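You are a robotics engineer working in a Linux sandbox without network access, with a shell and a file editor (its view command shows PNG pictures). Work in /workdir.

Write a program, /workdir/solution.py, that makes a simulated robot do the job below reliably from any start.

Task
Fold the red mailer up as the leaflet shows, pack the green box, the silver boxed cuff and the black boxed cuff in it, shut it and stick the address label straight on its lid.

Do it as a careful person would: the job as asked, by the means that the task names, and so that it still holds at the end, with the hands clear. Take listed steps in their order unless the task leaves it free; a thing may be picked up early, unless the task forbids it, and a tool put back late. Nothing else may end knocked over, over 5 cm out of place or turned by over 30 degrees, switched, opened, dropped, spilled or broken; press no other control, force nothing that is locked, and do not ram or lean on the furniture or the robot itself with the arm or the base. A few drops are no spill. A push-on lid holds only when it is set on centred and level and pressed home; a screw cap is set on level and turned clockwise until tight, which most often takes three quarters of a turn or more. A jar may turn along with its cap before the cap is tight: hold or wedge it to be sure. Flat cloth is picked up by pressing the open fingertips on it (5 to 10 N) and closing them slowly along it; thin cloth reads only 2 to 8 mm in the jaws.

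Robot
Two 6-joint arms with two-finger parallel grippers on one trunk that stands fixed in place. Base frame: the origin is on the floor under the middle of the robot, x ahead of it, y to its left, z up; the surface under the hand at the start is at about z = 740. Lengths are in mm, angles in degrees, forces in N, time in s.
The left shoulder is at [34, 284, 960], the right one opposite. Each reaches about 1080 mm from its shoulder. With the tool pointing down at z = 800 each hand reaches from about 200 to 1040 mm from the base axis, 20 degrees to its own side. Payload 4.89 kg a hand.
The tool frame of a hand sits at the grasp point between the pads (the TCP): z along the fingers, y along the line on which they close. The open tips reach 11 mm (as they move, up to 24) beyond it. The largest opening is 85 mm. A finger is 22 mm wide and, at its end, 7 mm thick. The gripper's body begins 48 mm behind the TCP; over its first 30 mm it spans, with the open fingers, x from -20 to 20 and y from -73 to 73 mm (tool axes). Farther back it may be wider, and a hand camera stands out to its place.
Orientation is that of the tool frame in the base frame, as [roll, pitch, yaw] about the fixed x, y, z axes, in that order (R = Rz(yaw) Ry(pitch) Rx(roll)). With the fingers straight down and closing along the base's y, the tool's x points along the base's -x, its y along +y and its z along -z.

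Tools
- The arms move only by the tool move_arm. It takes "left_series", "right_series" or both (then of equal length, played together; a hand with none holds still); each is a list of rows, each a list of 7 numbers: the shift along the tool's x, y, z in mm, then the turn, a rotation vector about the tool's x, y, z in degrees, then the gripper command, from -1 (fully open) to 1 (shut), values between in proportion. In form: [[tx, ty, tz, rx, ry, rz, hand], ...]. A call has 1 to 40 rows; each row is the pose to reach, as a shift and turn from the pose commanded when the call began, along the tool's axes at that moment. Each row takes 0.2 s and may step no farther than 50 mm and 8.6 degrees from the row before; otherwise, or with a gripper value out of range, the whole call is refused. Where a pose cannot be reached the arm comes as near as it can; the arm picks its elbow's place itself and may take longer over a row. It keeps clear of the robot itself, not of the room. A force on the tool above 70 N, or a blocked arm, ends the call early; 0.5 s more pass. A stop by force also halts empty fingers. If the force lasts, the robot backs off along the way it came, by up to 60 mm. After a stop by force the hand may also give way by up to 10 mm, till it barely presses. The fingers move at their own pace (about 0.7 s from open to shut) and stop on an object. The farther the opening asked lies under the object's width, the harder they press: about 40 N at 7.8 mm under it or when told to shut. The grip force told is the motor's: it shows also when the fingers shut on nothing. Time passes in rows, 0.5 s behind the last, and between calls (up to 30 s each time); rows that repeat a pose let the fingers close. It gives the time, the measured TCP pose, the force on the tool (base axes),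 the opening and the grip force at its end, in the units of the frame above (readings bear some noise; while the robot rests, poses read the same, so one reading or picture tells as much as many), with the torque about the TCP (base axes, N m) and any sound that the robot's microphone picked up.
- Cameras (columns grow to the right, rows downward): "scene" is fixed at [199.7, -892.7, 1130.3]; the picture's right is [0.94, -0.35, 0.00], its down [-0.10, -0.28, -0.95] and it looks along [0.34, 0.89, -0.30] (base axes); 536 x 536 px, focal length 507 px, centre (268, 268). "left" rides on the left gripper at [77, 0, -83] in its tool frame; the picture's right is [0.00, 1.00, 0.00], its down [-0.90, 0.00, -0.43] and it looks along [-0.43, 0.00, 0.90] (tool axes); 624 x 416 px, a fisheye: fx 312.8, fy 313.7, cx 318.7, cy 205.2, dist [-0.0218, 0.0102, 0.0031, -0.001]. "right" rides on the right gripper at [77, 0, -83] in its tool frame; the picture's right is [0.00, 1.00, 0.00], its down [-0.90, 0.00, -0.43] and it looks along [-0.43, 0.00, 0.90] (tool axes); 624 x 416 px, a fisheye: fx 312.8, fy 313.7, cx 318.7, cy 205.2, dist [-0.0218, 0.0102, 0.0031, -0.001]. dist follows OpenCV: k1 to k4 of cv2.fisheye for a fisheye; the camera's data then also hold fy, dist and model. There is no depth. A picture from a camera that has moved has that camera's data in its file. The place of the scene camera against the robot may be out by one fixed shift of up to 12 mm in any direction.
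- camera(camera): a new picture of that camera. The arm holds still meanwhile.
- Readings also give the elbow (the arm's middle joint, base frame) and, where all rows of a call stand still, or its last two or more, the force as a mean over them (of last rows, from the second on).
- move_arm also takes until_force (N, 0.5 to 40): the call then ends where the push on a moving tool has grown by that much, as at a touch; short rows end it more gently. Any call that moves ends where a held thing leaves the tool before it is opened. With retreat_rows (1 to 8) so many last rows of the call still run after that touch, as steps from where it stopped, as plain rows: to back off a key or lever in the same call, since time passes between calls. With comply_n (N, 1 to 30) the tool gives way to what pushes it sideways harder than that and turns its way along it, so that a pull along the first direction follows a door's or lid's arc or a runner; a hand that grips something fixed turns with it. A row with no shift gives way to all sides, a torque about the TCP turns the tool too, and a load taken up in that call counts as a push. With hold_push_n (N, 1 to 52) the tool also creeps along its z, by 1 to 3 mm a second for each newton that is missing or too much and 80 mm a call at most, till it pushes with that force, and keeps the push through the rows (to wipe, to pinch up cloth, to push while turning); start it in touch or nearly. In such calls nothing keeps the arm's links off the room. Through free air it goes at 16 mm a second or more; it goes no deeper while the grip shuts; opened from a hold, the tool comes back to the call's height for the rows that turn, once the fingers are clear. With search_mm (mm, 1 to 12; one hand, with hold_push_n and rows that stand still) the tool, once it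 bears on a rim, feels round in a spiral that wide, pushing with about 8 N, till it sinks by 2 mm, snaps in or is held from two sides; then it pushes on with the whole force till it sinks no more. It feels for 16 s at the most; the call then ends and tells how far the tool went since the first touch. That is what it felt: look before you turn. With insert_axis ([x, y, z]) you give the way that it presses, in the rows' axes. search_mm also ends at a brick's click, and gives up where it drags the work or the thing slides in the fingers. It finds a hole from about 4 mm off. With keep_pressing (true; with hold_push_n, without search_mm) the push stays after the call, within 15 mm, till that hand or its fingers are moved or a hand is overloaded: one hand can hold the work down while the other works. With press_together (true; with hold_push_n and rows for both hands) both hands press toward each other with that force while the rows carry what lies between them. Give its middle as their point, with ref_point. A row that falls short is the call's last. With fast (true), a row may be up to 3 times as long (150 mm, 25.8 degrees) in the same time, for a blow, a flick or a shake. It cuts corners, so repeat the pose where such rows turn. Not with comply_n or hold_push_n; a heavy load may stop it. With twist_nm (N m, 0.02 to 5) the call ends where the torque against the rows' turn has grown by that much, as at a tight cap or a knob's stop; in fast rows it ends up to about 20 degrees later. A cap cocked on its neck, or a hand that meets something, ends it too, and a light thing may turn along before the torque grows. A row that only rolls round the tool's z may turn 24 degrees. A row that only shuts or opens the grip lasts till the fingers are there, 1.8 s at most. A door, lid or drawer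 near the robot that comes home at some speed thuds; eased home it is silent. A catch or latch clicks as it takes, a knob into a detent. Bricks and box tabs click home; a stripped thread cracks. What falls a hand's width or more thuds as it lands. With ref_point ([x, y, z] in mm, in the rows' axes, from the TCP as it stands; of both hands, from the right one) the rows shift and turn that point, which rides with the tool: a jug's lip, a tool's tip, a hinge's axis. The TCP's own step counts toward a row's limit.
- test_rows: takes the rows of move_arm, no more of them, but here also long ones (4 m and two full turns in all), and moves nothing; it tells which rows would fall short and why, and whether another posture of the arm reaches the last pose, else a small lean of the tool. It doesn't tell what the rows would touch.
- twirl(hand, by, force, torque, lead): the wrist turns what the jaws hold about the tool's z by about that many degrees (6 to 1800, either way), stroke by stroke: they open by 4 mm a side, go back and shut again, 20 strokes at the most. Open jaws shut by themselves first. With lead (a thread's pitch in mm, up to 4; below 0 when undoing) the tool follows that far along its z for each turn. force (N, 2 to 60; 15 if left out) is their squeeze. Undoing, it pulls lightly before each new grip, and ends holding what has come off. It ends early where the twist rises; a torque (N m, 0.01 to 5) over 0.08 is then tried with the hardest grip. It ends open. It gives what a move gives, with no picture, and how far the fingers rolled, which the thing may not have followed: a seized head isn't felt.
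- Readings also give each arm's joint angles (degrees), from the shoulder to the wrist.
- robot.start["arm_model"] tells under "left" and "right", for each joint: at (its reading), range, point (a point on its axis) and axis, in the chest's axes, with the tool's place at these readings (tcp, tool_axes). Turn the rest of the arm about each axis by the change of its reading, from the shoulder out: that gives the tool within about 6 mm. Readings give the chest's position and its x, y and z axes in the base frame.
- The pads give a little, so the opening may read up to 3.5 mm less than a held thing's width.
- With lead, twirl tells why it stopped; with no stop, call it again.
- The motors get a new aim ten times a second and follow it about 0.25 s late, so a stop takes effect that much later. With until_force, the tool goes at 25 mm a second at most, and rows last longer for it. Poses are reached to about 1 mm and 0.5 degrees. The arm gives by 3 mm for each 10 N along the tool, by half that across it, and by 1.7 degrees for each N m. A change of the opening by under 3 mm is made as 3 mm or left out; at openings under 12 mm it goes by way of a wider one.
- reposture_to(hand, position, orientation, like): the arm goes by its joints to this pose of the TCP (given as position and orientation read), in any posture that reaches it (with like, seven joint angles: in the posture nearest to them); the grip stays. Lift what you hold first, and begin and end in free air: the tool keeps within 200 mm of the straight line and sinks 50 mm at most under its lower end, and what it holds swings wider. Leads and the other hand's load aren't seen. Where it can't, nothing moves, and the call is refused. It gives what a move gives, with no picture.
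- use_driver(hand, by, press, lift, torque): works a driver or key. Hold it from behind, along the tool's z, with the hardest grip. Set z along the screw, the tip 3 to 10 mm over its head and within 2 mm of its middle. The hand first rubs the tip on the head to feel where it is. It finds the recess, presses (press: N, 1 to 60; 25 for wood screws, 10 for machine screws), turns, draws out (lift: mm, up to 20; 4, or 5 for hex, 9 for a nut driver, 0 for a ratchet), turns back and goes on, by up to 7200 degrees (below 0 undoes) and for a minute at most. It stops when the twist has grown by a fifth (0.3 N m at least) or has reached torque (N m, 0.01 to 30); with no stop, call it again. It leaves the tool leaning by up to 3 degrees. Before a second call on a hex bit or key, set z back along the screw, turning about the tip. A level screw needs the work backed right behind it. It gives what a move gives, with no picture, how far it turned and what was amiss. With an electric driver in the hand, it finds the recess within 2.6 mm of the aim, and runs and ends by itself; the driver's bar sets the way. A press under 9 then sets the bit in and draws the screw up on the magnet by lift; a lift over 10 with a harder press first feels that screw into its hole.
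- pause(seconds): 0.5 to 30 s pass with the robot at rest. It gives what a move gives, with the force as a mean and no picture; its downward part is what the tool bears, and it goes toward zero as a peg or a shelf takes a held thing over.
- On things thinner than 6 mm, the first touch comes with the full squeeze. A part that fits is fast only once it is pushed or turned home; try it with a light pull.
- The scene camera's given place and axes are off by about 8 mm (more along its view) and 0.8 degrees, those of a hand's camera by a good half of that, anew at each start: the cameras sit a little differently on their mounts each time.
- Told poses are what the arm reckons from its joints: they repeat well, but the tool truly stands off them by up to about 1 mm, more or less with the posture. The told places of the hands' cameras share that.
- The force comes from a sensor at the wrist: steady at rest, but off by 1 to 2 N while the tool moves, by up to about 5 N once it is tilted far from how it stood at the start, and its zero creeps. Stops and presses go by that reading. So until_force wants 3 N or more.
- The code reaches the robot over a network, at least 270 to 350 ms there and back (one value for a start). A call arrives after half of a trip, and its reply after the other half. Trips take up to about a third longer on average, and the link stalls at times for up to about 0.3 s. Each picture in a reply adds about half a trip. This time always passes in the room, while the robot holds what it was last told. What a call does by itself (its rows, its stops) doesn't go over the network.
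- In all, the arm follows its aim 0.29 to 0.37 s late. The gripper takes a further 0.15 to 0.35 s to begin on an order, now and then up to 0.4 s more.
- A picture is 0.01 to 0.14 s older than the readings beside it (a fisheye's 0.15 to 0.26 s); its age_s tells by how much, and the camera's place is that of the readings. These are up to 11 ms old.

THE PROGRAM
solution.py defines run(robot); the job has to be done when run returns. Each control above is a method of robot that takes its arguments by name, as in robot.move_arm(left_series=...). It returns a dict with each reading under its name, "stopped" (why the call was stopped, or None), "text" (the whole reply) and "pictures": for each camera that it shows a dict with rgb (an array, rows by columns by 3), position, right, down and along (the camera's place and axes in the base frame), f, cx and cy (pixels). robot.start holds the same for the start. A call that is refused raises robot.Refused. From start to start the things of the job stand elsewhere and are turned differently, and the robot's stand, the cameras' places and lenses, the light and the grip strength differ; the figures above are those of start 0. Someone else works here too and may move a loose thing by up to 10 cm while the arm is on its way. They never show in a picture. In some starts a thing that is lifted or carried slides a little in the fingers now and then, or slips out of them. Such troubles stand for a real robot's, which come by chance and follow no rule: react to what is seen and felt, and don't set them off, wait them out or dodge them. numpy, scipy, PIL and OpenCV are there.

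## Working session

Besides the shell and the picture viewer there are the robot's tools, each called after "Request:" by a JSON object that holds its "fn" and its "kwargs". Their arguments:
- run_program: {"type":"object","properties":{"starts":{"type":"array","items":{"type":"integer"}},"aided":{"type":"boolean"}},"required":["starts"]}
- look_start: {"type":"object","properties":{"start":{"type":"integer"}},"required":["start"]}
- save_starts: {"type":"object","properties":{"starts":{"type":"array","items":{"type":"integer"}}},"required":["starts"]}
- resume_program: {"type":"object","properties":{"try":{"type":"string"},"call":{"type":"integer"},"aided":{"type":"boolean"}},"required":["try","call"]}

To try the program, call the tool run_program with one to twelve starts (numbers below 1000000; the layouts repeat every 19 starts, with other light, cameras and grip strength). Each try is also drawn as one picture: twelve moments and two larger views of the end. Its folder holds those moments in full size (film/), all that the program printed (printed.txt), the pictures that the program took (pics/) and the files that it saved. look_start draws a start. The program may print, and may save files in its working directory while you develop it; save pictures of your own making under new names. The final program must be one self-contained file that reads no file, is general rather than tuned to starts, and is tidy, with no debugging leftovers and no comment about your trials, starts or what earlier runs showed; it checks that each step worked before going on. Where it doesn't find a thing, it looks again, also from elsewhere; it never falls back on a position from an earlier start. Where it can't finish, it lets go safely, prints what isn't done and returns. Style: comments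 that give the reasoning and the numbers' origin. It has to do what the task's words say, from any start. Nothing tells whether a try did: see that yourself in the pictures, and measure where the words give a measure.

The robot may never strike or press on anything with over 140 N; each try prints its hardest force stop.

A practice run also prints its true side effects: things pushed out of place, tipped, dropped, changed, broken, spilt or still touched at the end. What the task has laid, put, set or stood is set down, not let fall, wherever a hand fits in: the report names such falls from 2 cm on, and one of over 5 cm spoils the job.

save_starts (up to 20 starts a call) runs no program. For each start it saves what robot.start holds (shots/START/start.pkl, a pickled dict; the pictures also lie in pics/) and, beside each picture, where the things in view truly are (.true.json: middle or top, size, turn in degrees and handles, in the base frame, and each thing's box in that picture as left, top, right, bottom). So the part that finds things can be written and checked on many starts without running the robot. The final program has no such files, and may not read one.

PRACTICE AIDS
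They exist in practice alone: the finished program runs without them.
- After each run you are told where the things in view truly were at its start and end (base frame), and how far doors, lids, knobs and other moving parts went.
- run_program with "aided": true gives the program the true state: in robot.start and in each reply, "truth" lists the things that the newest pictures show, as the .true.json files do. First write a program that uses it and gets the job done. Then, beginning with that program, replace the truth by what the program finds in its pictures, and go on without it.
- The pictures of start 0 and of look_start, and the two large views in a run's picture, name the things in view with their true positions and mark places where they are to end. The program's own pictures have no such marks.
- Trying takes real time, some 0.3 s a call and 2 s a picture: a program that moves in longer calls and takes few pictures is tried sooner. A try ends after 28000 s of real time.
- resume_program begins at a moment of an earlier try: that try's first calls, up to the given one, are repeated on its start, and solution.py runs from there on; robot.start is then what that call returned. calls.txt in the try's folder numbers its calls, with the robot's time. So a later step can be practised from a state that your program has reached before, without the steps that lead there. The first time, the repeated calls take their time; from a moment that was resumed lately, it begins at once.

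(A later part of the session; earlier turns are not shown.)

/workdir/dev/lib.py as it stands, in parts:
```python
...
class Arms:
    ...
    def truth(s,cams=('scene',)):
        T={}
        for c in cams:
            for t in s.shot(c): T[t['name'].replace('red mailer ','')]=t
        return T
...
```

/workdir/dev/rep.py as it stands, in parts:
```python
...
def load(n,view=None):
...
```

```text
truly, parts that move: red mailer left inner wall turns from 90 (shut) to 0 (open) degrees: 0 at the start, 0 to 109.7 on the way, 86.8 at the end; red mailer left wall top turns from 90 (shut) to 0 (open) degrees: 0 at the start, 0 to 98.3 on the way, 92.7 at the end; red mailer left outer wall turns from 90 (shut) to 0 (open) degrees: -0 at the start, -0 to 90.3 on the way, 89.7 at the end; red mailer right back ear turns from 90 (shut) to 0 (open) degrees: 0 at the start, -78.8 to 158.6 on the way, 89.6 at the end; red mailer right lid wing turns from 90 (shut) to 0 (open) degrees: 0 at the start, -19.2 to 169.5 on the way, 89.3 at the end; red mailer left back ear turns from 90 (shut) to 0 (open) degrees: 0 at the start, -78.8 to 163.1 on the way, 89.6 at the end; red mailer left front ear turns from 90 (shut) to 0 (open) degrees: -0 at the start, -78.9 to 167.7 on the way, 89.6 at the end; red mailer right wall top turns from 90 (shut) to 0 (open) degrees: 0 at the start, 0 to 94.8 on the way, 93.9 at the end
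The mailer is folded, packed, shut and labelled.
end 1088.3 calls 629

start 34: the program ran to its end; ended at 1291 s after 669 calls; force stops 2, the hardest at 84 N; side effects: none; picture: runs/097_start34/film.png
truly, at the start (base frame, mm): red mailer middle [425.0, 14.0, 741.0], turned -80.0 degrees; green box middle [415.0, 380.0, 751.0], turned -72.0 degrees; red mailer inside top [429.0, 14.0, 743.0], turned -80.0 degrees; boxed cuff middle [688.0, -419.0, 774.0], turned 96.0 degrees; boxed cuff middle [712.0, -228.0, 774.0], turned -120.0 degrees; address label middle [648.0, 276.0, 815.0], turned -69.0 degrees; label feeder middle [679.0, 288.0, 777.0], turned -69.0 degrees; red mailer right inner wall middle [468.0, -221.0, 741.0], turned to 0.0 degrees (shut 90.0, open 0.0); red mailer right back ear middle [553.0, -106.0, 741.0], turned to 0.0 degrees (shut 90.0, open 0.0); red mailer right wall top middle [460.0, -179.0, 741.0], turned to 0.0 degrees (shut 90.0, open 0.0); red mailer right outer wall middle [453.0, -137.0, 741.0], turned to -0.0 degrees (shut 90.0, open 0.0); red mailer right lid wing middle [656.0, -78.0, 741.0], turned to 0.0 degrees (shut 90.0, open 0.0); red mailer left lid wing middle [609.0, 181.0, 741.0], turned to 0.0 degrees (shut 90.0, open 0.0); red mailer left back ear middle [503.0, 170.0, 741.0], turned to 0.0 degrees (shut 90.0, open 0.0); red mailer right front ear middle [347.0, -143.0, 741.0], turned to -0.0 degrees (shut 90.0, open 0.0); red mailer back wall middle [530.0, 33.0, 741.0], turned to -0.0 degrees (shut 90.0, open 0.0)
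truly, at the end (base frame, mm): address label middle [505.0, -102.0, 820.0], turned -88.0 degrees; red mailer right wall top middle [508.0, -186.0, 820.0], turned to 93.4 degrees (shut 90.0, open 0.0); red mailer lid middle [506.0, -76.0, 818.0], turned to 91.5 degrees (shut 90.0, open 0.0); red mailer right lid wing middle [510.0, -178.0, 788.0], turned to 89.3 degrees (shut 90.0, open 0.0); red mailer right inner wall middle [508.0, -182.0, 781.0], turned to 86.1 degrees (shut 90.0, open 0.0); red mailer right outer wall middle [508.0, -190.0, 781.0], turned to 89.7 degrees (shut 90.0, open 0.0); red mailer back wall middle [571.0, -74.0, 781.0], turned to 90.6 degrees (shut 90.0, open 0.0); red mailer tuck flap middle [441.0, -78.0, 780.0], turned to 88.2 degrees (shut 90.0, open 0.0); red mailer front wall middle [438.0, -78.0, 781.0], turned to 89.4 degrees (shut 90.0, open 0.0); red mailer left wall top middle [502.0, 34.0, 820.0], turned to 92.2 degrees (shut 90.0, open 0.0); red mailer left lid wing middle [504.0, 26.0, 788.0], turned to 89.3 degrees (shut 90.0, open 0.0); red mailer left inner wall middle [502.0, 30.0, 781.0], turned to 87.3 degrees (shut 90.0, open 0.0); red mailer left outer wall middle [502.0, 37.0, 781.0], turned to 89.7 degrees (shut 90.0, open 0.0); label feeder middle [679.0, 288.0, 777.0], turned -69.0 degrees
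truly, parts that move: red mailer right inner wall turns from 90 (shut) to 0 (open) degrees: 0 at the start, 0 to 110.8 on the way, 86.1 at the end; red mailer right back ear turns from 90 (shut) to 0 (open) degrees: 0 at the start, -78.8 to 159.8 on the way, 89.6 at the end; red mailer right wall top turns from 90 (shut) to 0 (open) degrees: 0 at the start, 0 to 94.5 on the way, 93.4 at the end; red mailer right outer wall turns from 90 (shut) to 0 (open) degrees: -0 at the start, -0 to 90.3 on the way, 89.7 at the end; red mailer right lid wing turns from 90 (shut) to 0 (open) degrees: 0 at the start, -20.1 to 168.7 on the way, 89.3 at the end; red mailer left lid wing turns from 90 (shut) to 0 (open) degrees: 0 at the start, 0 to 167.9 on the way, 89.3 at the end; red mailer left back ear turns from 90 (shut) to 0 (open) degrees: 0 at the start, -78.8 to 163.7 on the way, 89.6 at the end; red mailer right front ear turns from 90 (shut) to 0 (open) degrees: -0 at the start, -78.8 to 164.7 on the way, 89.6 at the end
raise_front: stopped in row 36 (right hand): the force on the tool passed its limit at 70 N (the readings are from after the stop); the commanded pose is now the measured one
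raise_front: creases out of place: {'front': 60}
fold_side: stopped in row 7 (left hand): the force on the tool passed its limit at 84 N (the readings are from after the stop); the commanded pose is now the measured one
The mailer is folded, packed, shut and labelled.
end 1290.4 calls 669
```

```bash
cd /workdir && python dev/sumlog.py 097 2>&1 | head -120; wc -l src/*.py
```

```text
# 097_start8
   raise_front  | !! raise_front(): stopped in row 37 (right hand): the force on the tool passed its limit at 70 N (the readings are from after the stop); the commanded
   peel  | !! peel(): the left hand cannot reach its goal
   peel  | !! label(): the left hand cannot reach its goal
   worst [ 1.4  1.4 -0.7] agree 0.74 shine ['0.58', '0.95', '0.59', '0.59', '0.57', '0.98', '0.93', '0.93', '0.92', '0.87']
   LABEL t=1051.9 find_label [584.9 359.4 -13.2] true [('address label', [583.0, 359.0, 815.0], -103.0)]
# 097_start12
   worst [1.9 2.6 0.9] agree 0.64 shine ['0.76', '1.07', '0.58', '0.71', '0.53', '0.94', '0.81', '0.91', '0.88', '0.88']
   LABEL t=1148.3 label_on_lid [ 511.4 -100.4    1.8] true [('address label', [511.0, -100.0, 820.0], -89.0)]
# 097_start16
   bring silver boxed cuff | FIND t=722.6 silver boxed cuff [ 702.4 -553.4  177. ] shine=0.89 -> boxed cuff err=[ -1.6 -12.4] 0.0
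   worst [1.3 1.8 0.6] agree 0.71 shine ['0.62', '0.96', '0.59', '0.54', '0.55', '0.94', '0.80', '0.84', '0.84', '0.89']
   LABEL t=1158.5 label_on_lid [ 507.3 -104.5    3.2] true [('address label', [507.0, -104.0, 820.0], -88.0)]
# 097_start19
   worst [-1.3  0.9  0.9] agree 0.69 shine ['0.88', '0.62', '0.92', '1.11', '0.86', '0.63', '0.58', '0.58', '0.88', '0.84']
   LABEL t=1197.7 label_on_lid [ 507.9 -104.8    2.6] true [('address label', [508.0, -104.0, 820.0], -88.0)]
# 097_start20
   worst [1.9 1.8 0.6] agree 0.71 shine ['0.91', '0.66', '0.94', '0.86', '0.86', '0.68', '0.97', '0.62', '0.88', '0.83']
   LABEL t=1129.3 label_on_lid [ 509.1 -105.4    1.8] true [('address label', [508.0, -104.0, 820.0], -89.0)]
# 097_start21
   worst [0.8 0.8 0.7] agree 0.71 shine ['0.98', '0.57', '0.55', '0.63', '0.58', '0.62', '0.55', '0.96', '0.91', '0.91']
   LABEL t=1140.4 label_on_lid [ 505.1 -101.     1.4] true [('address label', [505.0, -100.0, 820.0], -89.0)]
# 097_start22
   clear_table  | !! find(<<run_path>.Thing object at 0x7f7ccbee02d0>,): the boxed cuff is not to be seen
   clear_table  | !! clear_table(): the boxed cuff is not to be seen
   worst [ 0.8 -0.1  0.2] agree 0.8 shine ['0.58']
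# 097_start24
   fold_wing 1 903.0 lw 69 true 87
   worst [ 1.2 -1.8  0.6] agree 0.65 shine ['0.61', '1.04', '0.61', '0.65', '0.57', '1.03', '1.00', '0.92', '0.93', '0.89']
   LABEL t=1227.8 label_on_lid [ 514.2 -100.3    1.9] true [('address label', [514.0, -100.0, 820.0], -89.0)]
# 097_start26
   worst [1.1 1.9 0.5] agree 0.72 shine ['1.05', '0.65', '0.65', '0.84', '0.60', '0.96', '1.08', '0.85', '0.89', '0.88']
   LABEL t=1154.3 label_on_lid [ 507.4 -103.2    1.6] true [('address label', [508.0, -103.0, 820.0], -89.0)]
# 097_start28
   shut_lid  | !! shut(): shut_lid does not succeed
   worst [ 1.7  1.3 -0.6] agree 0.72 shine ['0.99', '0.55', '0.94', '0.93', '0.93', '0.54', '0.84', '0.56', '0.93', '0.90']
# 097_start33
   worst [-1.4  1.   0.5] agree 0.65 shine ['0.53', '1.02', '0.56', '0.57', '0.56', '0.91', '0.84', '0.88', '0.87', '0.86']
   LABEL t=1088.3 label_on_lid [ 503.7 -102.     2.8] true [('address label', [504.0, -101.0, 820.0], -88.0)]
# 097_start34
   raise_front  | !! raise_front(): stopped in row 36 (right hand): the force on the tool passed its limit at 70 N (the readings are from after the stop); the commanded
   latch 1 | !! latch(1,): stopped in row 7 (left hand): the force on the tool passed its limit at 84 N (the readings are from after the stop); the commanded pose 
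   latch 1 | !! fold_side(1,): stopped in row 7 (left hand): the force on the tool passed its limit at 84 N (the readings are from after the stop); the commanded p
   fold_tuck  1106.5 t 49 true 57
   worst [-1.2 -1.3  0.8] agree 0.68 shine ['0.98', '0.67', '0.96', '0.84', '0.82', '0.62', '0.76', '0.59', '0.84', '0.81']
   LABEL t=1290.4 label_on_lid [ 504.4 -103.2    3.1] true [('address label', [505.0, -102.0, 820.0], -88.0)]
  107 src/dbg.py
   97 src/p1.py
  341 src/p2.py
   83 src/p2b.py
  149 src/p3.py
  174 src/p4.py
  408 src/p5.py
  192 src/p6.py
  236 src/p7.py
 1787 total
```

```bash
cd /workdir && cat src/p1.py src/p3.py src/p7.py
```

```text
"""Fold a red mailer, pack it, shut it and label it.

Units are mm, degrees and N. The "mailer frame" has its origin on the table under the middle of the
mailer's floor, x toward the lid's hinge and y to the left. A side is +1 (left) or -1 (right).
"""
import re

import cv2
import numpy as np
from scipy.spatial.transform import Rotation

TABLE = 740.0                       # height of the table top, from the robot's data sheet
X, Y, Z = np.eye(3)
DOWN = np.diag([-1.0, 1.0, -1.0])   # fingers down, closing along y, camera toward the robot
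HAND = {1: 'left', -1: 'right'}
CAMERAS = ('scene', 'left', 'right')

HALF_DEPTH = 66.5                   # middle of the mailer's floor to its front and back creases
WALL = 79                           # floor crease to lid crease
LID = 129.5                         # lid crease to tuck crease
OVER_LID = 325                      # TCP height at which a hand clears the raised lid and the leaflet

# Outer sizes (length, width, height) of the things to handle.
CUFF = (84, 58, 68)
GREEN = (55, 40, 22)
FEEDER = (118, 120, 75)
LABEL = 100                         # edge of the square label


class Trouble(Exception):
    """A step did not do what it should."""


class Slip(Trouble):
    """A carried thing has left the fingers."""


# ---------------------------------------------------------------------------------------- geometry

def vec(*values):
    return np.array(values, float)


def unit(v):
    return np.asarray(v, float) / np.linalg.norm(v)


def cos_sin(degrees):
    return np.cos(np.radians(degrees)), np.sin(np.radians(degrees))


def rot(axis, degrees):
    return cv2.Rodrigues(unit(axis) * np.radians(degrees))[0]


def frame(z, y):
    """Tool orientation with the fingers along z, closing as nearly along y as that allows."""
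    z = unit(z)
    y = unit(y - z * (y @ z))
    return np.column_stack([np.cross(y, z), y, z])


def lean(toward_x=0.0, toward_y=0.0, yaw=0.0):
    """Orientation of a downward tool that is turned by yaw and whose wrist then leans over."""
    tilt = np.hypot(toward_x, toward_y)
    return (rot((-toward_y, toward_x, 0), tilt) if tilt else np.eye(3)) @ rot(Z, yaw) @ DOWN


def lean_of(R):
    """The three arguments of lean() that give R."""
    up = -R[:, 2]
    toward = up[:2] / max(np.hypot(*up[:2]), 1e-9) * np.degrees(np.arccos(np.clip(up[2], -1, 1)))
    turn = (lean(*toward) @ DOWN).T @ R @ DOWN
    return vec(*toward, np.degrees(np.arctan2(turn[1, 0], turn[0, 0])))


def angle_between(A, B):
    return np.degrees(Rotation.from_matrix(A.T @ B).magnitude())


def blend(A, B, share):
    """Orientation part of the way from A to B. Wide turns go through yaw 0, as the wrist must."""
    if angle_between(A, B) > 60:
        return lean(*((1 - share) * lean_of(A) + share * lean_of(B)))
    return A @ Rotation.from_rotvec(Rotation.from_matrix(A.T @ B).as_rotvec() * share).as_matrix()


def tip_reach(gap):
    """How far the fingertips stand beyond the TCP: 11 mm open, swinging out on 57.5 mm links."""
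    return np.sqrt(57.5 ** 2 - (gap / 2 - 5.7) ** 2) - 33


def clearance(R, normal):
    """Half a card plus half the shut fingertips (22 by 14 mm), measured along the card's normal."""
    return 1.5 + np.abs(R.T @ normal) @ (11, 7, 0)


# -------------------------------------------------------------------------------------------- arms

# A waypoint is (TCP position, orientation, opening); None leaves that part as it is.
STAY = (None, None, None)


def jaws(gap):
    return None, None, gap


class Arms:
    """Turns waypoints in the base frame into the robot's rows, and keeps track of what was asked."""

    def __init__(self, robot):
        self.robot, self.reply = robot, robot.start
        self.aim = {hand: (*self.felt_aim(hand), min(self.gap(hand), 85)) for hand in HAND.values()}
        self.carrying = None
        self.clicks = 0

    def pose(self, hand):
        turn = Rotation.from_euler('xyz', self.reply[f'{hand}_orientation'], degrees=True)
        return vec(*self.reply[f'{hand}_position']), turn.as_matrix()

    def force(self, hand):
        return vec(*self.reply[f'{hand}_force'])

    def gap(self, hand):
        return self.reply[f'{hand}_finger_gap']

    def pressing(self, hand):
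        return f'{hand}_still pressing with' in self.reply

    def arm_points(self, hand):
        """Points along the arm from the elbow to the flange, reckoned from the joint readings."""
        model, joints = self.robot.start['arm_model'][hand], []
        R, offset = np.transpose(self.reply['chest axes']), vec(*self.reply['chest position'])
        for now, at, point, axis in zip(self.reply[f'{hand}_joint angles'], model['at'], model['point'], model['axis']):
            joints.append(R @ point + offset)
            turn = rot(axis, now - at) if any(axis) else np.eye(3)
            R, offset = R @ turn, offset + R @ (point - turn @ point)
        # The last two axes cross 100 mm behind the flange.
        chain = [*joints[3:6], joints[6] - 100 * self.pose(hand)[1][:, 2], joints[6]]
        return np.vstack([np.linspace(a, b, 2 + int(np.linalg.norm(b - a) / 50)) for a, b in zip(chain, chain[1:])])

    def felt_aim(self, hand):
        """The commanded pose as reckoned from the readings: the arm gives like a spring."""
        (position, R), force = self.pose(hand), self.force(hand)
        if np.linalg.norm(force) > 4:
            position = position - R @ (vec(0.15, 0.15, 0.35) * (R.T @ force))
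        return position, R

    def rows(self, hand, waypoints):
        origin, axes, _ = self.aim[hand]
        return [[*((position - origin) @ axes).tolist(),
                 *Rotation.from_matrix(axes.T @ R).as_rotvec(degrees=True).tolist(),
                 float(np.clip(1 - 2 * gap / 85, -1, 1))] for position, R, gap in waypoints]

    def subdivide(self, ways, step, turn):
        """Cut the hands' ways, leg by leg in time with each other, into steps that fit one row."""
        now, steps = {hand: self.aim[hand] for hand in ways}, {hand: [] for hand in ways}
        for leg in range(max(map(len, ways.values()))):
            goal = {hand: [old if new is None else new for old, new in zip(now[hand], way[min(leg, len(way) - 1)])]
                    for hand, way in ways.items()}
            count = 1
            for hand in ways:
                arc = [blend(now[hand][1], goal[hand][1], k / 8) for k in range(9)]
                count = max(count, np.linalg.norm(goal[hand][0] - now[hand][0]) / step,
                            sum(map(angle_between, arc, arc[1:])) / turn)
            count = int(np.ceil(count - 1e-6))
            for hand in ways:
                (p0, R0, g0), (p1, R1, g1) = now[hand], goal[hand]
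                steps[hand] += [(p0 + (p1 - p0) * f, blend(R0, R1, f), g0 + (g1 - g0) * f)
                                for f in np.arange(1, count + 1) / count]
            now = goal
        return steps

    def play(self, ways, step=40, turn=8, **options):
        """Move one hand or both along their waypoints. True if the touch asked for ended it."""
        steps = self.subdivide(ways, step, turn)
        while any(steps.values()):
            self.reply = self.robot.move_arm(
                **{f'{hand}_series': self.rows(hand, way[:40]) for hand, way in steps.items()}, **options)
            stop = self.reply['stopped'] or ''
            self.clicks += 'click' in self.reply['text']
            goals = {hand: way[:40][-1] for hand, way in steps.items()}
            for hand, (position, R, gap) in goals.items():
                felt = self.felt_aim(hand)
                # Where the arm falls short with nothing in its way, the robot counts from where it got to.
                astray = np.linalg.norm(self.force(hand)) < 4 and (
                    np.linalg.norm(felt[0] - position) > 2 or angle_between(felt[1], R) > 2.5)
                self.aim[hand] = (*felt, gap) if stop or astray or 'hold_push_n' in options else goals[hand]
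            for hand in filter(self.pressing, HAND.values()):
                self.aim[hand] = (*self.felt_aim(hand), self.aim[hand][2])
            if 'left the tool' in stop:
                if self.carrying:
                    raise Slip(f'the {self.carrying[1]} slipped out')
                # Card that springs off a finger is reported in the same way, and does no harm.
                done = int(re.search(r'row (\d+)', stop)[1]) - 1
                return self.play({hand: way[done:] for hand, way in steps.items()}, step, turn, **options)
            if 'as much as was asked' in stop:
                return True
            if stop:
                raise Trouble(stop)
            for hand, (position, R, _) in goals.items():
                felt = self.felt_aim(hand)
                short = np.linalg.norm(felt[0] - position) > 14 or angle_between(felt[1], R) > 10
                if short and 'hold_push_n' not in options:
                    self.aim[hand] = (*felt, self.aim[hand][2])
                    raise Trouble(f'the {hand} hand cannot reach its goal')
            steps = {hand: way[40:] for hand, way in steps.items()}
        return False

    def move(self, hand, *waypoints, **options):
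        return self.play({hand: waypoints}, **options)

    def rise(self, hand, height):
        position = self.aim[hand][0]
        if position[2] < TABLE + height - 1:
            self.move(hand, (vec(*position[:2], TABLE + height), None, None))

    def press(self, hand, force, direction=-Z, rows=6, **options):
        """Creep along a direction of the base frame until the push has this force."""
        axis = self.aim[hand][1].T @ unit(direction)
        self.move(hand, *[STAY] * rows, hold_push_n=force, insert_axis=axis.tolist(), **options)

    def reaches(self, hand, *waypoints):
        return 'every row is in reach' in self.robot.test_rows(
            **{f'{hand}_series': self.rows(hand, waypoints)})['text']

    def pinch(self, hand):
        """Shut the jaws on card. One 3 mm layer reads as 1 mm or more, and no card as less."""
        self.move(hand, jaws(0), STAY)
        if not 1 < self.gap(hand) < 6:
            raise Trouble(f'the {hand} hand missed the card')

    def withdraw(self):
        """Put down and let go whatever is held, and draw both hands up out of the work."""
        if self.carrying:
            hand, self.carrying = self.carrying[0], None
            self.move(hand, (vec(*self.aim[hand][0][:2], TABLE), None, None), until_force=4)
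        # A hand that pins the mailer goes last.
        for hand in sorted(HAND.values(), key=self.pressing):
            position, R = self.pose(hand)
            if self.gap(hand) > 0.15:
                self.move(hand, (position, R, min(85, self.gap(hand) + 20)), STAY)
            self.move(hand, (position - 60 * R[:, 2], R, None), step=15)
            self.rise(hand, OVER_LID)


# ---------------------------------------------------------------------------------------- shutting

class Shutter(Packer):
    def fold_wing(self, side):
        """One hand presses the upright lid down by its flap, and the other sweeps the wing inward."""
        hand = HAND[side]

        def at(fold, radius=50, up=0):
            c, s = cos_sin(fold)
            along, normal = vec(-s, side * c, 0), vec(c, side * s, 0)
            R = lean(np.interp(fold, (-40, 0, 90, 180), (25, 14, 0, -15)), side * 50)
            return self.tip(self.on_lid(0, 65 + up, side * 102) + radius * along + clearance(R, normal) * normal, R)

        if self.angles[f'{hand} wing'] > 82:
            return
        self.recentre(LABELLING_PLACE)
        self.hold_lid(-side)
        self.rise(hand, 240)
        self.move(hand, at(0, 160, 100), at(-45, 110), at(-45, 55))
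        self.move(hand, *map(at, np.linspace(-45, 170, 19)[1:]), STAY, step=30)
        self.move(hand, *map(at, (150, 125, 100, 80, 60)), at(35, 100, 40), step=30)
        self.release_lid(-side)
        self.angles[f'{hand} wing'] = 90

    def fold_tuck(self):
        """Crease the tuck flap so that it rests at about 55 degrees, while the right hand holds the tray."""
        def at(slope, fold, gap=0, out=0):
            return self.on_tuck('left', slope, fold, gap, out)

        if self.angles['tuck'] > 42:
            return
        R = lean(-5, -30)
        self.move('right', self.tip((-45, -170, 140), R), self.tip((-40, -113, 100), R, 0, (0, -7)))
        self.check_unmoved()
        if not self.move('right', self.tip((-40, -110, 70), R, 0, (0, -7)), until_force=4):
            raise Trouble('the side wall is not felt')
        self.press('right', 20, keep_pressing=True)
        self.take_tuck('left')
        self.move('left', at(-10, 0), at(-18, 10), *[at(-20, fold) for fold in np.linspace(20, 112, 10)])
        self.move('left', at(-18, 90), at(-15, 75), at(-12, 58))
        self.move('left', jaws(50), STAY)
        self.move('left', at(-12, 58, 50, 90), self.tip((-20, 230, OVER_LID), DOWN))
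        self.move('right', self.tip((-45, -150, 130), R))
        self.angles.update(lid=-11, tuck=55)

    def shut_lid(self):
        """Take lid and flap between the open jaws, steer the flap behind the front wall and push down."""
        def on_flap(slope, fold, along, tilt):
            """The front finger's pad on the outside of the flap."""
            point = self.on_lid(slope, LID) + rot(Y, -slope - fold) @ vec(1.5, 0, along)
            return self.tip(point, lean(tilt, 0, -90), 85, (0, -42.5))

        def astride(slope, fold):
            """A finger on either side of the tuck's crease, 40 mm down the wedge that it makes."""
            half = 90 - fold / 2
            R, (c, s) = rot(Y, half - slope) @ lean(yaw=-90), cos_sin(half)
            return self.tip(self.on_lid(slope, LID) + 40 * R[:, 2], R, 2 * (40 * s + 1.5) / c)

        def on_top(slope, along, tilt=0, gap=85):
            """The rear finger's tip on the lid."""
            return self.tip(self.on_lid(slope, along, 0, -1.5), lean(tilt, 0, -90), gap, (0, gap / 2))

        slope = self.slope()
        if slope > 85:
            return
        self.move('right', self.tip((-45, -300, 240), DOWN))
        self.rise('left', OVER_LID)
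        self.move('left', jaws(85), self.tip((20, 0, 340), lean(yaw=-90), 85))
        self.check_unmoved()
        self.move('left', on_flap(slope, 30, 75, 0), on_flap(slope, 55, 52, 0))
        self.move('left', on_flap(slope + 5, 75, 50, 5), on_flap(0, 90, 48, 15), on_flap(5, 105, 48, 22))
        # Folded to 116 degrees, the flap's edge passes inside the front wall.
        self.move('left', astride(10, 110), astride(15, 115))
        self.move('left', *[astride(angle, 116) for angle in (20, 25, 30, 35, 40, 45, 50, 55, 58, 61, 63)])
        self.move('left', on_top(65, 84, -28, 62), on_top(68, 88, -20, 75), on_top(72, 95, -10),
                  on_top(80, 100), on_top(88, 100), on_top(92, 100), STAY)
        self.move('left', on_top(88, 100), on_top(80, 100), on_top(70, 100))
        self.angles.update(lid=90, tuck=89, front=90)

    def shut(self):
        self.inspect('lid')
        for side, hand in HAND.items():
            self.make_sure({'lid': (-30, 10), f'{hand} wing': (82, 103)}, self.fold_wing, side)
        self.make_sure({'lid': (-30, 10), 'tuck': (42, 75)}, self.fold_tuck)
        self.make_sure({'lid': (86, 110)}, self.shut_lid)


# --------------------------------------------------------------------------------------- labelling

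LID_TOP = 82.0                      # height of the shut lid's upper face
LABEL_SPOT = vec(0, -24, 0)         # where the leaflet shows the label's middle, in the mailer frame


class Labeller(Shutter):
    """The left hand holds the label by the front right corner, the jaws closing on its faces."""

    @staticmethod
    def at_label(place, x, height, gap=0, tilt=55):
        """The lower fingertip at this point of the label's frame, in line with that corner."""
        axes = rot(Z, place[2])
        R = axes @ lean(-tilt, 0, -90)
        return vec(*place[:2], TABLE) + axes @ vec(x, -39, height) - R @ vec(0, -gap / 2, tip_reach(gap)), R, gap

    def peel(self):
        """Slide a finger under the overhang, fold the front third up, pinch it and lift the label off."""
        self.move('left', (vec(540, 300, TABLE + 280), DOWN, 85))
        place = self.find_label()
        self.move('left', (vec(*place[:2], TABLE + 220), lean(yaw=place[2]), 85))
        place = self.find_label()

        def at(*point):
            return self.at_label(place, *point)

        def raised(tilt, radius=11, gap=0, up=0):
            """On the front third, which bends up about a line 17 mm short of the middle."""
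            c, s = cos_sin(90 - tilt)
            return at(-LABEL / 6 - radius * c, FEEDER[2] + radius * s + up, gap, tilt)

        self.move('left', at(-60, 220, 24, 0), at(-87, 110, 24))
        self.move('left', at(-72, 68, 24))
        model, views = sheet(FEEDER[2]), [self.view('left')]
        seen = fit(model, place, vec(8, 8, 3), views)
        confirmed, sight = support(model, seen, views, 4)
        if confirmed.sum() < 0.5 * sight.sum() or np.linalg.norm(seen[:2] - place[:2]) > 10:
            raise Trouble('the label is not where it was')
        self.move('left', at(-40, 68, 24), step=10)
        self.move('left', raised(55, 21, 20), raised(40, 16, 16), raised(30, 11, 16), step=5)
        self.move('left', raised(30), STAY)
        self.move('left', raised(10), step=3, turn=4)
        self.move('left', raised(10, up=35), step=2)
        self.move('left', at(0, 150, 0, 10), step=5)
        self.move('left', at(0, 200, 0, 20), at(-27.7, 200, 0, 60), step=15)
        # The paper reads as 0.3 to 0.4 mm.
        if self.gap('left') < 0.15:
            raise Trouble('the label is not in the fingers')

    def watch_lid(self, *creases, gap=0):
        """Find the shut mailer, and leave the right hand's camera over the label's spot."""
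        def above(height):
            return self.tip((33, -64, height), lean(yaw=90), gap)

        self.move('right', above(215))
        try:
            self.look(*creases)
        except Trouble:
            self.move('right', above(OVER_LID))
            self.look(*creases)
        self.move('right', above(215))

    def label_on_lid(self):
        """The label's x, y and yaw as the right hand sees it from over the lid."""
        view = self.view('right')
        found = find_patches(sheet(LID_TOP), (LABEL, LABEL), LID_TOP, view)
        found = [f for f in found if f[0] > 0.45 and np.linalg.norm(f[1:3] - self.origin[:2]) < 90]
        if not found:
            raise Trouble('the label is not seen on the lid')
        _, x, y, yaw = found[0]
        return vec(x, y, self.place[2] + (yaw - self.place[2] + 45) % 90 - 45)

    def dab(self, x, y, **options):
        """Press the label down at this point of it. Its glue takes after a second at 10 N."""
        def at(height):
            return self.tip(LABEL_SPOT + (x, y, height), lean(yaw=90))

        self.move('right', at(max(95, self.tip_point('right')[2])), at(LID_TOP + 8))
        self.move('right', at(LID_TOP - 12), until_force=3, step=2)
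        self.press('right', 10, rows=8, **options)

    def stick(self):
        """Lay the label on loosely, steer it straight by sight, and only then press it down."""
        self.carrying = 'left', 'label'
        self.watch_lid()
        goal = vec(*(self.origin + self.axes @ LABEL_SPOT)[:2], self.place[2])
        place = goal

        def at(*point):
            return self.at_label(place, *point)

        def laid(slope, gap=0):
            """The far edge on the lid and the rear two thirds at this slope; 15 mm of the front in the jaws."""
            (c, s), (cj, sj) = cos_sin(slope), cos_sin(35)
            return at(LABEL / 2 - 66.7 * c - 15 * cj, LID_TOP - 0.5 + 66.7 * s + 15 * sj, gap)

        self.move('left', at(-60, 200), at(-40, 170), step=30, turn=5)
        self.move('left', *map(laid, (50, 40, 30, 20, 8)), step=5)
        for _ in range(5):
            seen = self.label_on_lid()
            if (np.abs(seen - goal) < (1, 1, 0.5)).all():
                break
            turn = goal[2] - seen[2]
            place = vec(*(goal[:2] + rot(Z, turn)[:2, :2] @ (place - seen)[:2]), place[2] + turn)
            self.move('left', laid(8), step=3, turn=3)
        self.carrying = None
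        self.dab(33, 0, keep_pressing=True)
        self.move('left', laid(4))
        self.move('left', laid(4, 16), STAY)
        self.move('left', at(-62, LID_TOP + 11.5, 16), at(-100, LID_TOP + 44.5, 16), step=5)
        self.move('right', (self.pose('right')[0] + 20 * Z, None, None))
        self.move('right', self.tip((33, -175, 150), lean(yaw=90)))
        self.move('left', at(-100, LID_TOP + 100, 16, 50), self.tip((-40, 270, 270), DOWN, 16))
        for x, y in ((0, 0), (33, 33), (33, -33), (0, -33), (0, 33), (-33, 33), (-33, 0), (-33, -33)):
            self.move('right', (self.pose('right')[0] + 14 * Z, None, None))
            self.dab(x, y)
        self.rise('right', 215)
        self.watch_lid('lid', gap=85)
        askew = self.label_on_lid()[2] - self.place[2]
        if abs(askew) > 4 or self.angles['lid'] < 86:
            raise Trouble(f'the label is {askew:.0f} degrees askew and the lid at {self.angles["lid"]:.0f} degrees')

    def label(self):
        self.move('right', self.tip((-20, -230, 230), DOWN))
        for tries_left in (2, 1, 0):
            try:
                self.peel()
                break
            except Trouble as trouble:
                print(f'peel: {trouble}')
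                if not tries_left:
                    raise
                self.withdraw()
        self.stick()


def run(robot):
    job = Labeller(robot)
    steps = [('find the mailer', job.survey), ('put the cuffs aside', job.clear_table),
             ('fold the mailer', job.fold_tray), ('pack it', job.pack), ('shut it', job.shut),
             ('stick the label on', job.label)]
    for number, (_, step) in enumerate(steps):
        try:
            step()
        except (Trouble, robot.Refused) as trouble:
            print(f'Stopped: {trouble}. Not done: {", ".join(name for name, _ in steps[number:])}.')
            job.withdraw()
            return
    print('The mailer is folded, packed, shut and labelled.')
```

```bash
cd /workdir && cat src/dbg.py; tail -30 runs/097_start8/log.txt | cut -c1-330; tail -12 runs/097_start8/calls.txt | cut -c1-300
```

```text
# ============================================================ development only
import json, traceback, time as _time, inspect as _inspect
np.set_printoptions(precision=1, suppress=True, linewidth=200)
def note(*a):
    with open('log.txt', 'a') as f: print(*a, file=f)

class Proxy:
    def __init__(s, r): s.r = r; s.start = r.start; s.Refused = r.Refused; s.last = r.start; s.T = {}; s.n = 0
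    def where(s):
        names = [f.function for f in _inspect.stack(0)[2:]]
        return '/'.join(n for n in names[::-1] if n not in ('_run_module_as_main', '_run_code', 'run', '<module>', 'wrapped', 'move', 'play', 'make_sure', '<listcomp>', '<genexpr>', 'view', 'main', '_run'))[-70:]
    def move_arm(s, **kw):
        r = s.last = s.r.move_arm(**kw); s.n += 1
        opts = {k: v for k, v in kw.items() if not k.endswith('series') and k != 'insert_axis'}
        for h in ('left', 'right'):
            if h + '_series' in kw:
                note(f"  t={r['time_s']:.1f} {s.where()} {h[0]} n={len(kw[h+'_series'])} p={vec(*r[h+'_position'])} F={vec(*r[h+'_force'])} gap={r[h+'_finger_gap']:.1f} {opts or ''} {(r['stopped'] or '')[:60]} {'CLICK' if 'click' in r['text'] else ''} {'THUD' if 'thud' in r['text'] else ''}")
        return r
    def test_rows(s, **kw):
        r = s.r.test_rows(**kw); s.n += 1
        if 'every row is in reach' not in r['text']: note('   test', s.where(), r['text'][:160].replace('\n', ' '))
        return r
    def camera(s, camera):
        r = s.r.camera(camera=camera); T = r.get('truth', []); s.n += 1
        for t in T: s.T[t['name'].replace('red mailer ', '') + (str(t['centre']) if 'cuff' in t['name'] else '')] = t
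        with open('truth.jsonl', 'a') as f:
            print(json.dumps(dict(tag=s.where(), cam=camera, truth=T, **{k: v for k, v in s.last.items() if k.startswith(('left_', 'right_', 'time'))})), file=f)
        return r

def _ab(n): return ''.join(w[0] for w in n.split())

def dump(job, tag):
    st = dict(tag=tag, time=job.reply['time_s'], n=job.robot.n, place=None if job.place is None else list(map(float, job.place)), angles={k: float(v) for k, v in job.angles.items()},
              mounts={k: v.tolist() for k, v in job.mounts.items()}, gains={k: v.tolist() for k, v in job.gains.items()},
              things=[(t.name, None if t.place is None else list(map(float, t.place)), float(t.shine)) for t in [job.green] + job.cuffs])
    with open('state.jsonl', 'a') as f: print(json.dumps(st), file=f)

def restore(job, st):
    job.place = None if st['place'] is None else vec(*st['place']); job.angles.update(st['angles'])
    for k, v in st['mounts'].items(): job.mounts[k][:] = v
    job.gains = {k: np.array(v, np.float32) for k, v in st['gains'].items()}
    for t, (n, p, sh) in zip([job.green] + job.cuffs, st['things']): t.name, t.place, t.shine = n, None if p is None else vec(*p), sh

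def _wrap(cls, name, before=None, after=None):
    f = getattr(cls, name)
    def wrapped(self, *a, **k):
        if before: before(self, name, a)
        try: r = f(self, *a, **k)
        except Trouble as e:
            note(f'!! {name}{a if name != "make_sure" else ""}: {e}')
            raise
        if after: after(self, name, a, r)
        return r
    wrapped.__name__ = name
    setattr(cls, name, wrapped)

def _step(job, name, a):
    tag = name + ' ' + ' '.join(getattr(x, 'name', str(x)) for x in a if not callable(x))
    note(f"== {tag} t={job.reply['time_s']:.1f} call={job.robot.n}"); dump(job, tag)

def _looked(job, name, a, r):
    T = dict(job.robot.T); m = T.get('red mailer'); job.robot.T.clear()
    err = m and job.place - vec(*m['centre'][:2], m['yaw'] + 90)
    note(f"LOOK t={job.reply['time_s']:.1f} place={job.place} err={err} tilt={m and m['tilt']} agree={job._agree:.2f} seen:", ' '.join(f"{_ab(c)}={job.angles[c]:.0f}" for c in a), '| true:',
         ' '.join(f"{_ab(n)}={t['now']:.0f}" for n, t in sorted(T.items()) if 'now' in t and abs(t['now']) > .5))

def _found(job, name, a, r):
    t = a[0]; best = None
    for n, k in job.robot.T.items():
        if 'cuff' in n or 'green' in n:
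            c = k.get('centre') or k.get('top'); d = t.place[:2] - c[:2]
            if best is None or np.linalg.norm(d) < np.linalg.norm(best[1]): best = n, d, (t.place[2] - k.get('yaw', 0) + 90) % 180 - 90
    note(f"FIND t={job.reply['time_s']:.1f} {t.name} {t.place} shine={t.shine:.2f} ->", best and f'{best[0][:10]} err={best[1]} {best[2]:.1f}'); job.robot.T.clear()

def _label(job, name, a, r):
    k = [t for n, t in job.robot.T.items() if 'label' in n and 'feeder' not in n]
    note(f"LABEL t={job.reply['time_s']:.1f} {name} {r} true", [(t['name'], t.get('centre') or t.get('top'), t.get('yaw')) for t in k])

_agreement = Eyes.agreement
def _ag(state, views):
    Eyes._agree = _agreement(state, views)
    return Eyes._agree
Eyes.agreement = staticmethod(_ag); Eyes._agree = 0
for _n in ('survey',): _wrap(Eyes, _n, _step, _looked)
_wrap(Eyes, 'look', None, _looked); _wrap(Eyes, 'find', None, _found); _wrap(Eyes, 'find_label', None, _label); _wrap(Labeller, 'label_on_lid', None, _label)
for _c, _ns in ((Folder, 'fold_tray raise_back push_back raise_front fold_ears straighten_walls fold_side latch'), (Packer, 'clear_table pack put_in bring'),
                (Shutter, 'shut fold_wing fold_tuck shut_lid'), (Labeller, 'label peel stick')):
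    for _n in _ns.split(): _wrap(_c, _n, _step)
def show(job, tag='', cams=('scene',), only=None):
    job.robot.T.clear()
    for c in cams: job.robot.camera(c)
    T = job.robot.T; m = T.get('red mailer')
    print(tag, job.reply['time_s'], '|', m and (m['centre'], m['yaw'] + 90, m['tilt']), ' '.join(f"{_ab(n)}={t['now']:.0f}" for n, t in sorted(T.items()) if 'now' in t and abs(t['now']) > .5 and (not only or _ab(n) in only)),
          '| F', job.force('left'), job.force('right'), f"gap {job.gap('left'):.1f} {job.gap('right'):.1f}")
_run = run
RESUME = None
def run(robot):
    p = Proxy(robot)
    try:
        if RESUME:
            p.start = {'arm_model': RESUME[2], **p.start}; job = Labeller(p); restore(job, RESUME[0]); globals()['job'] = job; exec(RESUME[1], globals())
        else: _run(p)
    except Exception:
        print(traceback.format_exc()[-1500:])
    print('end', p.last['time_s'], 'calls', p.n)
LOOK t=1010.1 place=[520.7 -77.8   0.3] err=[0.7 0.2 0.3] tilt=0 agree=0.91 seen: l=-14 t=56 | true: liw=86 llw=88 low=90 lwt=93 l=-14 rfe=90 riw=85 rlw=89 row=90 rwt=94 tf=57
== shut_lid  t=1010.1 call=573
  t=1016.8 shut/shut_lid r n=4 p=[ 478.6 -378.  1005.1] F=[ 0.   0.1 -0.2] gap=0.0    
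  t=1018.4 shut/shut_lid/rise l n=3 p=[ 502.7  103.1 1065.6] F=[-0.5 -0.9  0.3] gap=0.0    
  t=1022.9 shut/shut_lid l n=13 p=[ 541.8  -78.3 1090.9] F=[-0.8 -0.8  0.7] gap=85.2    
LOOK t=1022.9 place=[520.6 -77.3   0.3] err=[0.6 0.7 0.3] tilt=0 agree=0.93 seen:  | true: bw=91 fw=90 llw=88 lwt=93 l=-14 riw=85 rlw=89 row=90 rwt=94 tf=57
  t=1026.6 shut/shut_lid l n=4 p=[629.8 -77.3 997.2] F=[-0.9 -0.5  1.2] gap=85.2    
  t=1028.3 shut/shut_lid l n=4 p=[573.9 -77.3 931. ] F=[-0.6 -0.9  4.5] gap=85.2    
  t=1030.2 shut/shut_lid l n=2 p=[547.3 -77.6 927.8] F=[-1.5 -1.3  4.2] gap=55.2    
  t=1033.3 shut/shut_lid l n=11 p=[481.3 -77.6 864.3] F=[-2.9 -0.7  4. ] gap=55.2    
  t=1036.0 shut/shut_lid l n=9 p=[444.6 -77.7 829.7] F=[-1.2  0.   2.4] gap=85.2    
  t=1037.5 shut/shut_lid l n=3 p=[451.5 -77.5 867.3] F=[-0.6 -1.   0.4] gap=85.2    
  t=1038.8 shut/inspect/hover/rise l n=2 p=[451.4 -77.9 940. ] F=[-0.8 -1.3  0.8] gap=85.2    
  t=1042.5 shut/inspect/hover l n=14 p=[500.5  97.5 964.6] F=[-0.2 -0.8  0.3] gap=0.0    
  t=1042.5 shut/inspect/hover r n=14 p=[ 502.3 -251.9  964. ] F=[0.6 0.3 0.4] gap=0.0    
LOOK t=1042.5 place=[509.6 -78.2  -0.3] err=[ 0.6 -0.2 -0.3] tilt=0 agree=0.91 seen: l=94 | true: bw=91 fw=89 lfe=90 liw=86 llw=89 low=90 lwt=93 l=91 rfe=90 riw=85 rlw=89 row=90 rwt=94 tf=89
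== label  t=1042.5 call=590
  t=1047.7 label r n=2 p=[ 490.  -307.9  994.2] F=[ 0.6  0.3 -0.3] gap=0.0    
== peel  t=1047.7 call=591
  t=1049.8 label/peel l n=6 p=[ 540.7  300.4 1021.2] F=[-0.3 -0.9  1. ] gap=85.2    
LABEL t=1049.8 find_label [585.4 359.6 -13.1] true [('address label', [583.0, 359.0, 815.0], -103.0)]
  t=1051.9 label/peel l n=3 p=[586.2 359.2 960.2] F=[-0.4 -0.8  0.4] gap=85.2    
LABEL t=1051.9 find_label [584.9 359.4 -13.2] true [('address label', [583.0, 359.0, 815.0], -103.0)]
  t=1057.2 label/peel l n=19 p=[487.1 342.3 892.6] F=[-1.6 -0.4  0.2] gap=24.3    
!! peel(): the left hand cannot reach its goal
  t=1059.0 label/withdraw l n=2 p=[487.2 342.2 892.6] F=[-1.3 -0.4  0.2] gap=44.4    
  t=1060.0 label/withdraw l n=4 p=[487.2 342.2 892.6] F=[-1.3 -0.2  0.1] gap=44.4    
!! label(): the left hand cannot reach its goal
  t=1061.7 withdraw l n=2 p=[487.2 342.2 892.6] F=[-1.7 -0.1  0.2] gap=64.5    
  t=1062.8 withdraw l n=4 p=[487.2 342.2 892.6] F=[-1.5 -0.2  0.2] gap=64.5    
589 1043.4 s camera
590 1043.9 s camera
591 1047.7 s move_arm
592 1049.8 s move_arm
593 1050.2 s camera
594 1051.9 s move_arm
595 1052.2 s camera
596 1057.2 s move_arm
597 1059.0 s move_arm
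598 1060.0 s move_arm
599 1061.7 s move_arm
600 1062.8 s move_arm
```

```bash
cd /workdir && cat dev/build.py && python - <<'E'
import json
for s in (8,12,16,19,20,21,24,26,33,34):
    L=[json.loads(l) for l in open(f'runs/097_start{s}/truth.jsonl')]
    for d in L:
        if 'find_label' in d['tag']:
            print(s,d['tag'][-30:],d['left_position'],d['left_joint angles'])
import pickle
st=pickle.load(open('shots/0/start.pkl','rb'))
print(st['arm_model']['left']['range'], st['arm_model']['right']['range'])
E
```

```text
"""build.py final | dbg | resume RUN TAG[#k] CODE"""
import sys,glob,json,re,os
os.chdir('/workdir')
t='\n'.join(open(f'src/{n}.py').read().strip('\n')+'\n\n' for n in 'p1 p2 p2b p3 p4 p5 p6 p7'.split()).rstrip('\n')+'\n'
m=sys.argv[1]
if m!='final': t+=open('src/dbg.py').read()
if m=='resume':
    d=glob.glob(f'runs/{sys.argv[2]}*')[0]; tag,_,k=sys.argv[3].partition('#')
    S=[s for s in map(json.loads,open(d+'/state.jsonl')) if s['tag'].startswith(tag)]; s=S[int(k or 0)]
    import pickle; am=json.loads(json.dumps(pickle.load(open('shots/0/start.pkl','rb'))['arm_model'],default=lambda o:o.tolist()))
    t=t.replace('RESUME = None',f'RESUME = {(s,sys.argv[4],am)!r}')
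    c=[l for l in open(d+'/calls.txt') if f" {s['time']:.1f} s" in l]
    print(d,s['tag'],s['time'],s['n']); print(''.join(c))
open('solution.py','w').write(t); compile(t,'solution.py','exec')
print(len(t.splitlines()),'lines')
8 bel/peel/find_label/viewpoints [540.7, 300.4, 1021.2] [-1.9, 0.7, 0.0, 107.4, 107.8, 89.7, -1.6]
8 bel/peel/find_label/viewpoints [586.2, 359.2, 960.2] [-8.1, 8.7, 0.0, 108.1, 116.5, 89.8, -21.0]
12 bel/peel/find_label/viewpoints [539.6, 299.6, 1019.5] [-1.6, 0.6, 0.0, 107.7, 108.1, 90.0, -1.8]
12 bel/peel/find_label/viewpoints [689.6, 389.7, 959.1] [-9.5, 21.5, 0.0, 91.6, 113.0, 90.1, -3.5]
16 bel/peel/find_label/viewpoints [540.1, 300.6, 1020.1] [-1.7, 0.6, 0.0, 107.6, 108.0, 90.0, -1.7]
16 bel/peel/find_label/viewpoints [748.5, 339.7, 960.0] [-4.5, 29.6, 0.0, 79.3, 108.7, 90.0, -40.3]
19 bel/peel/find_label/viewpoints [539.2, 299.9, 1020.1] [-1.6, 0.5, 0.0, 107.8, 108.3, 90.1, -1.3]
19 bel/peel/find_label/viewpoints [614.3, 281.1, 960.5] [0.5, 13.8, 0.0, 102.0, 116.0, 90.0, 29.9]
20 bel/peel/find_label/viewpoints [539.3, 299.9, 1020.4] [-1.8, 0.4, 0.0, 107.8, 108.1, 89.7, -1.7]
20 bel/peel/find_label/viewpoints [703.5, 358.3, 960.6] [-6.4, 23.5, 0.0, 88.6, 112.0, 90.1, -33.2]
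21 bel/peel/find_label/viewpoints [540.1, 300.1, 1019.9] [-1.7, 0.5, 0.0, 107.8, 108.4, 90.0, -1.7]
21 bel/peel/find_label/viewpoints [571.9, 269.0, 960.3] [2.0, 9.1, 0.0, 107.8, 116.9, 90.3, 1.5]
24 bel/peel/find_label/viewpoints [539.9, 300.8, 1019.1] [-1.8, 0.5, 0.0, 108.0, 108.6, 89.9, -1.8]
24 bel/peel/find_label/viewpoints [763.3, 295.2, 959.4] [-0.7, 32.4, 0.0, 75.0, 107.4, 90.2, 1.0]
26 bel/peel/find_label/viewpoints [540.3, 300.8, 1019.6] [-1.9, 0.5, 0.0, 107.8, 108.4, 89.7, -1.9]
26 bel/peel/find_label/viewpoints [609.0, 395.4, 959.8] [-11.6, 11.2, 0.0, 105.4, 116.5, 90.0, 9.8]
33 bel/peel/find_label/viewpoints [541.6, 301.0, 1019.5] [-1.9, 0.8, 0.0, 107.5, 108.0, 89.7, -1.9]
33 bel/peel/find_label/viewpoints [626.7, 381.8, 958.7] [-9.8, 13.6, 0.0, 102.5, 116.1, 89.9, 0.6]
34 bel/peel/find_label/viewpoints [539.5, 300.0, 1019.4] [-1.8, 0.5, 0.0, 107.8, 108.3, 89.8, -1.8]
34 bel/peel/find_label/viewpoints [648.0, 274.3, 959.7] [1.2, 18.4, 0.0, 96.0, 114.3, 90.2, 22.7]
[[-170.0, 170.0], [-95.0, 112.0], [0.0, 0.0], [2.0, 164.0], [-66.0, 273.0], [-170.0, 170.0], [-175.0, 175.0]] [[-170.0, 170.0], [-95.0, 112.0], [0.0, 0.0], [2.0, 164.0], [-66.0, 273.0], [-170.0, 170.0], [-175.0, 175.0]]
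```

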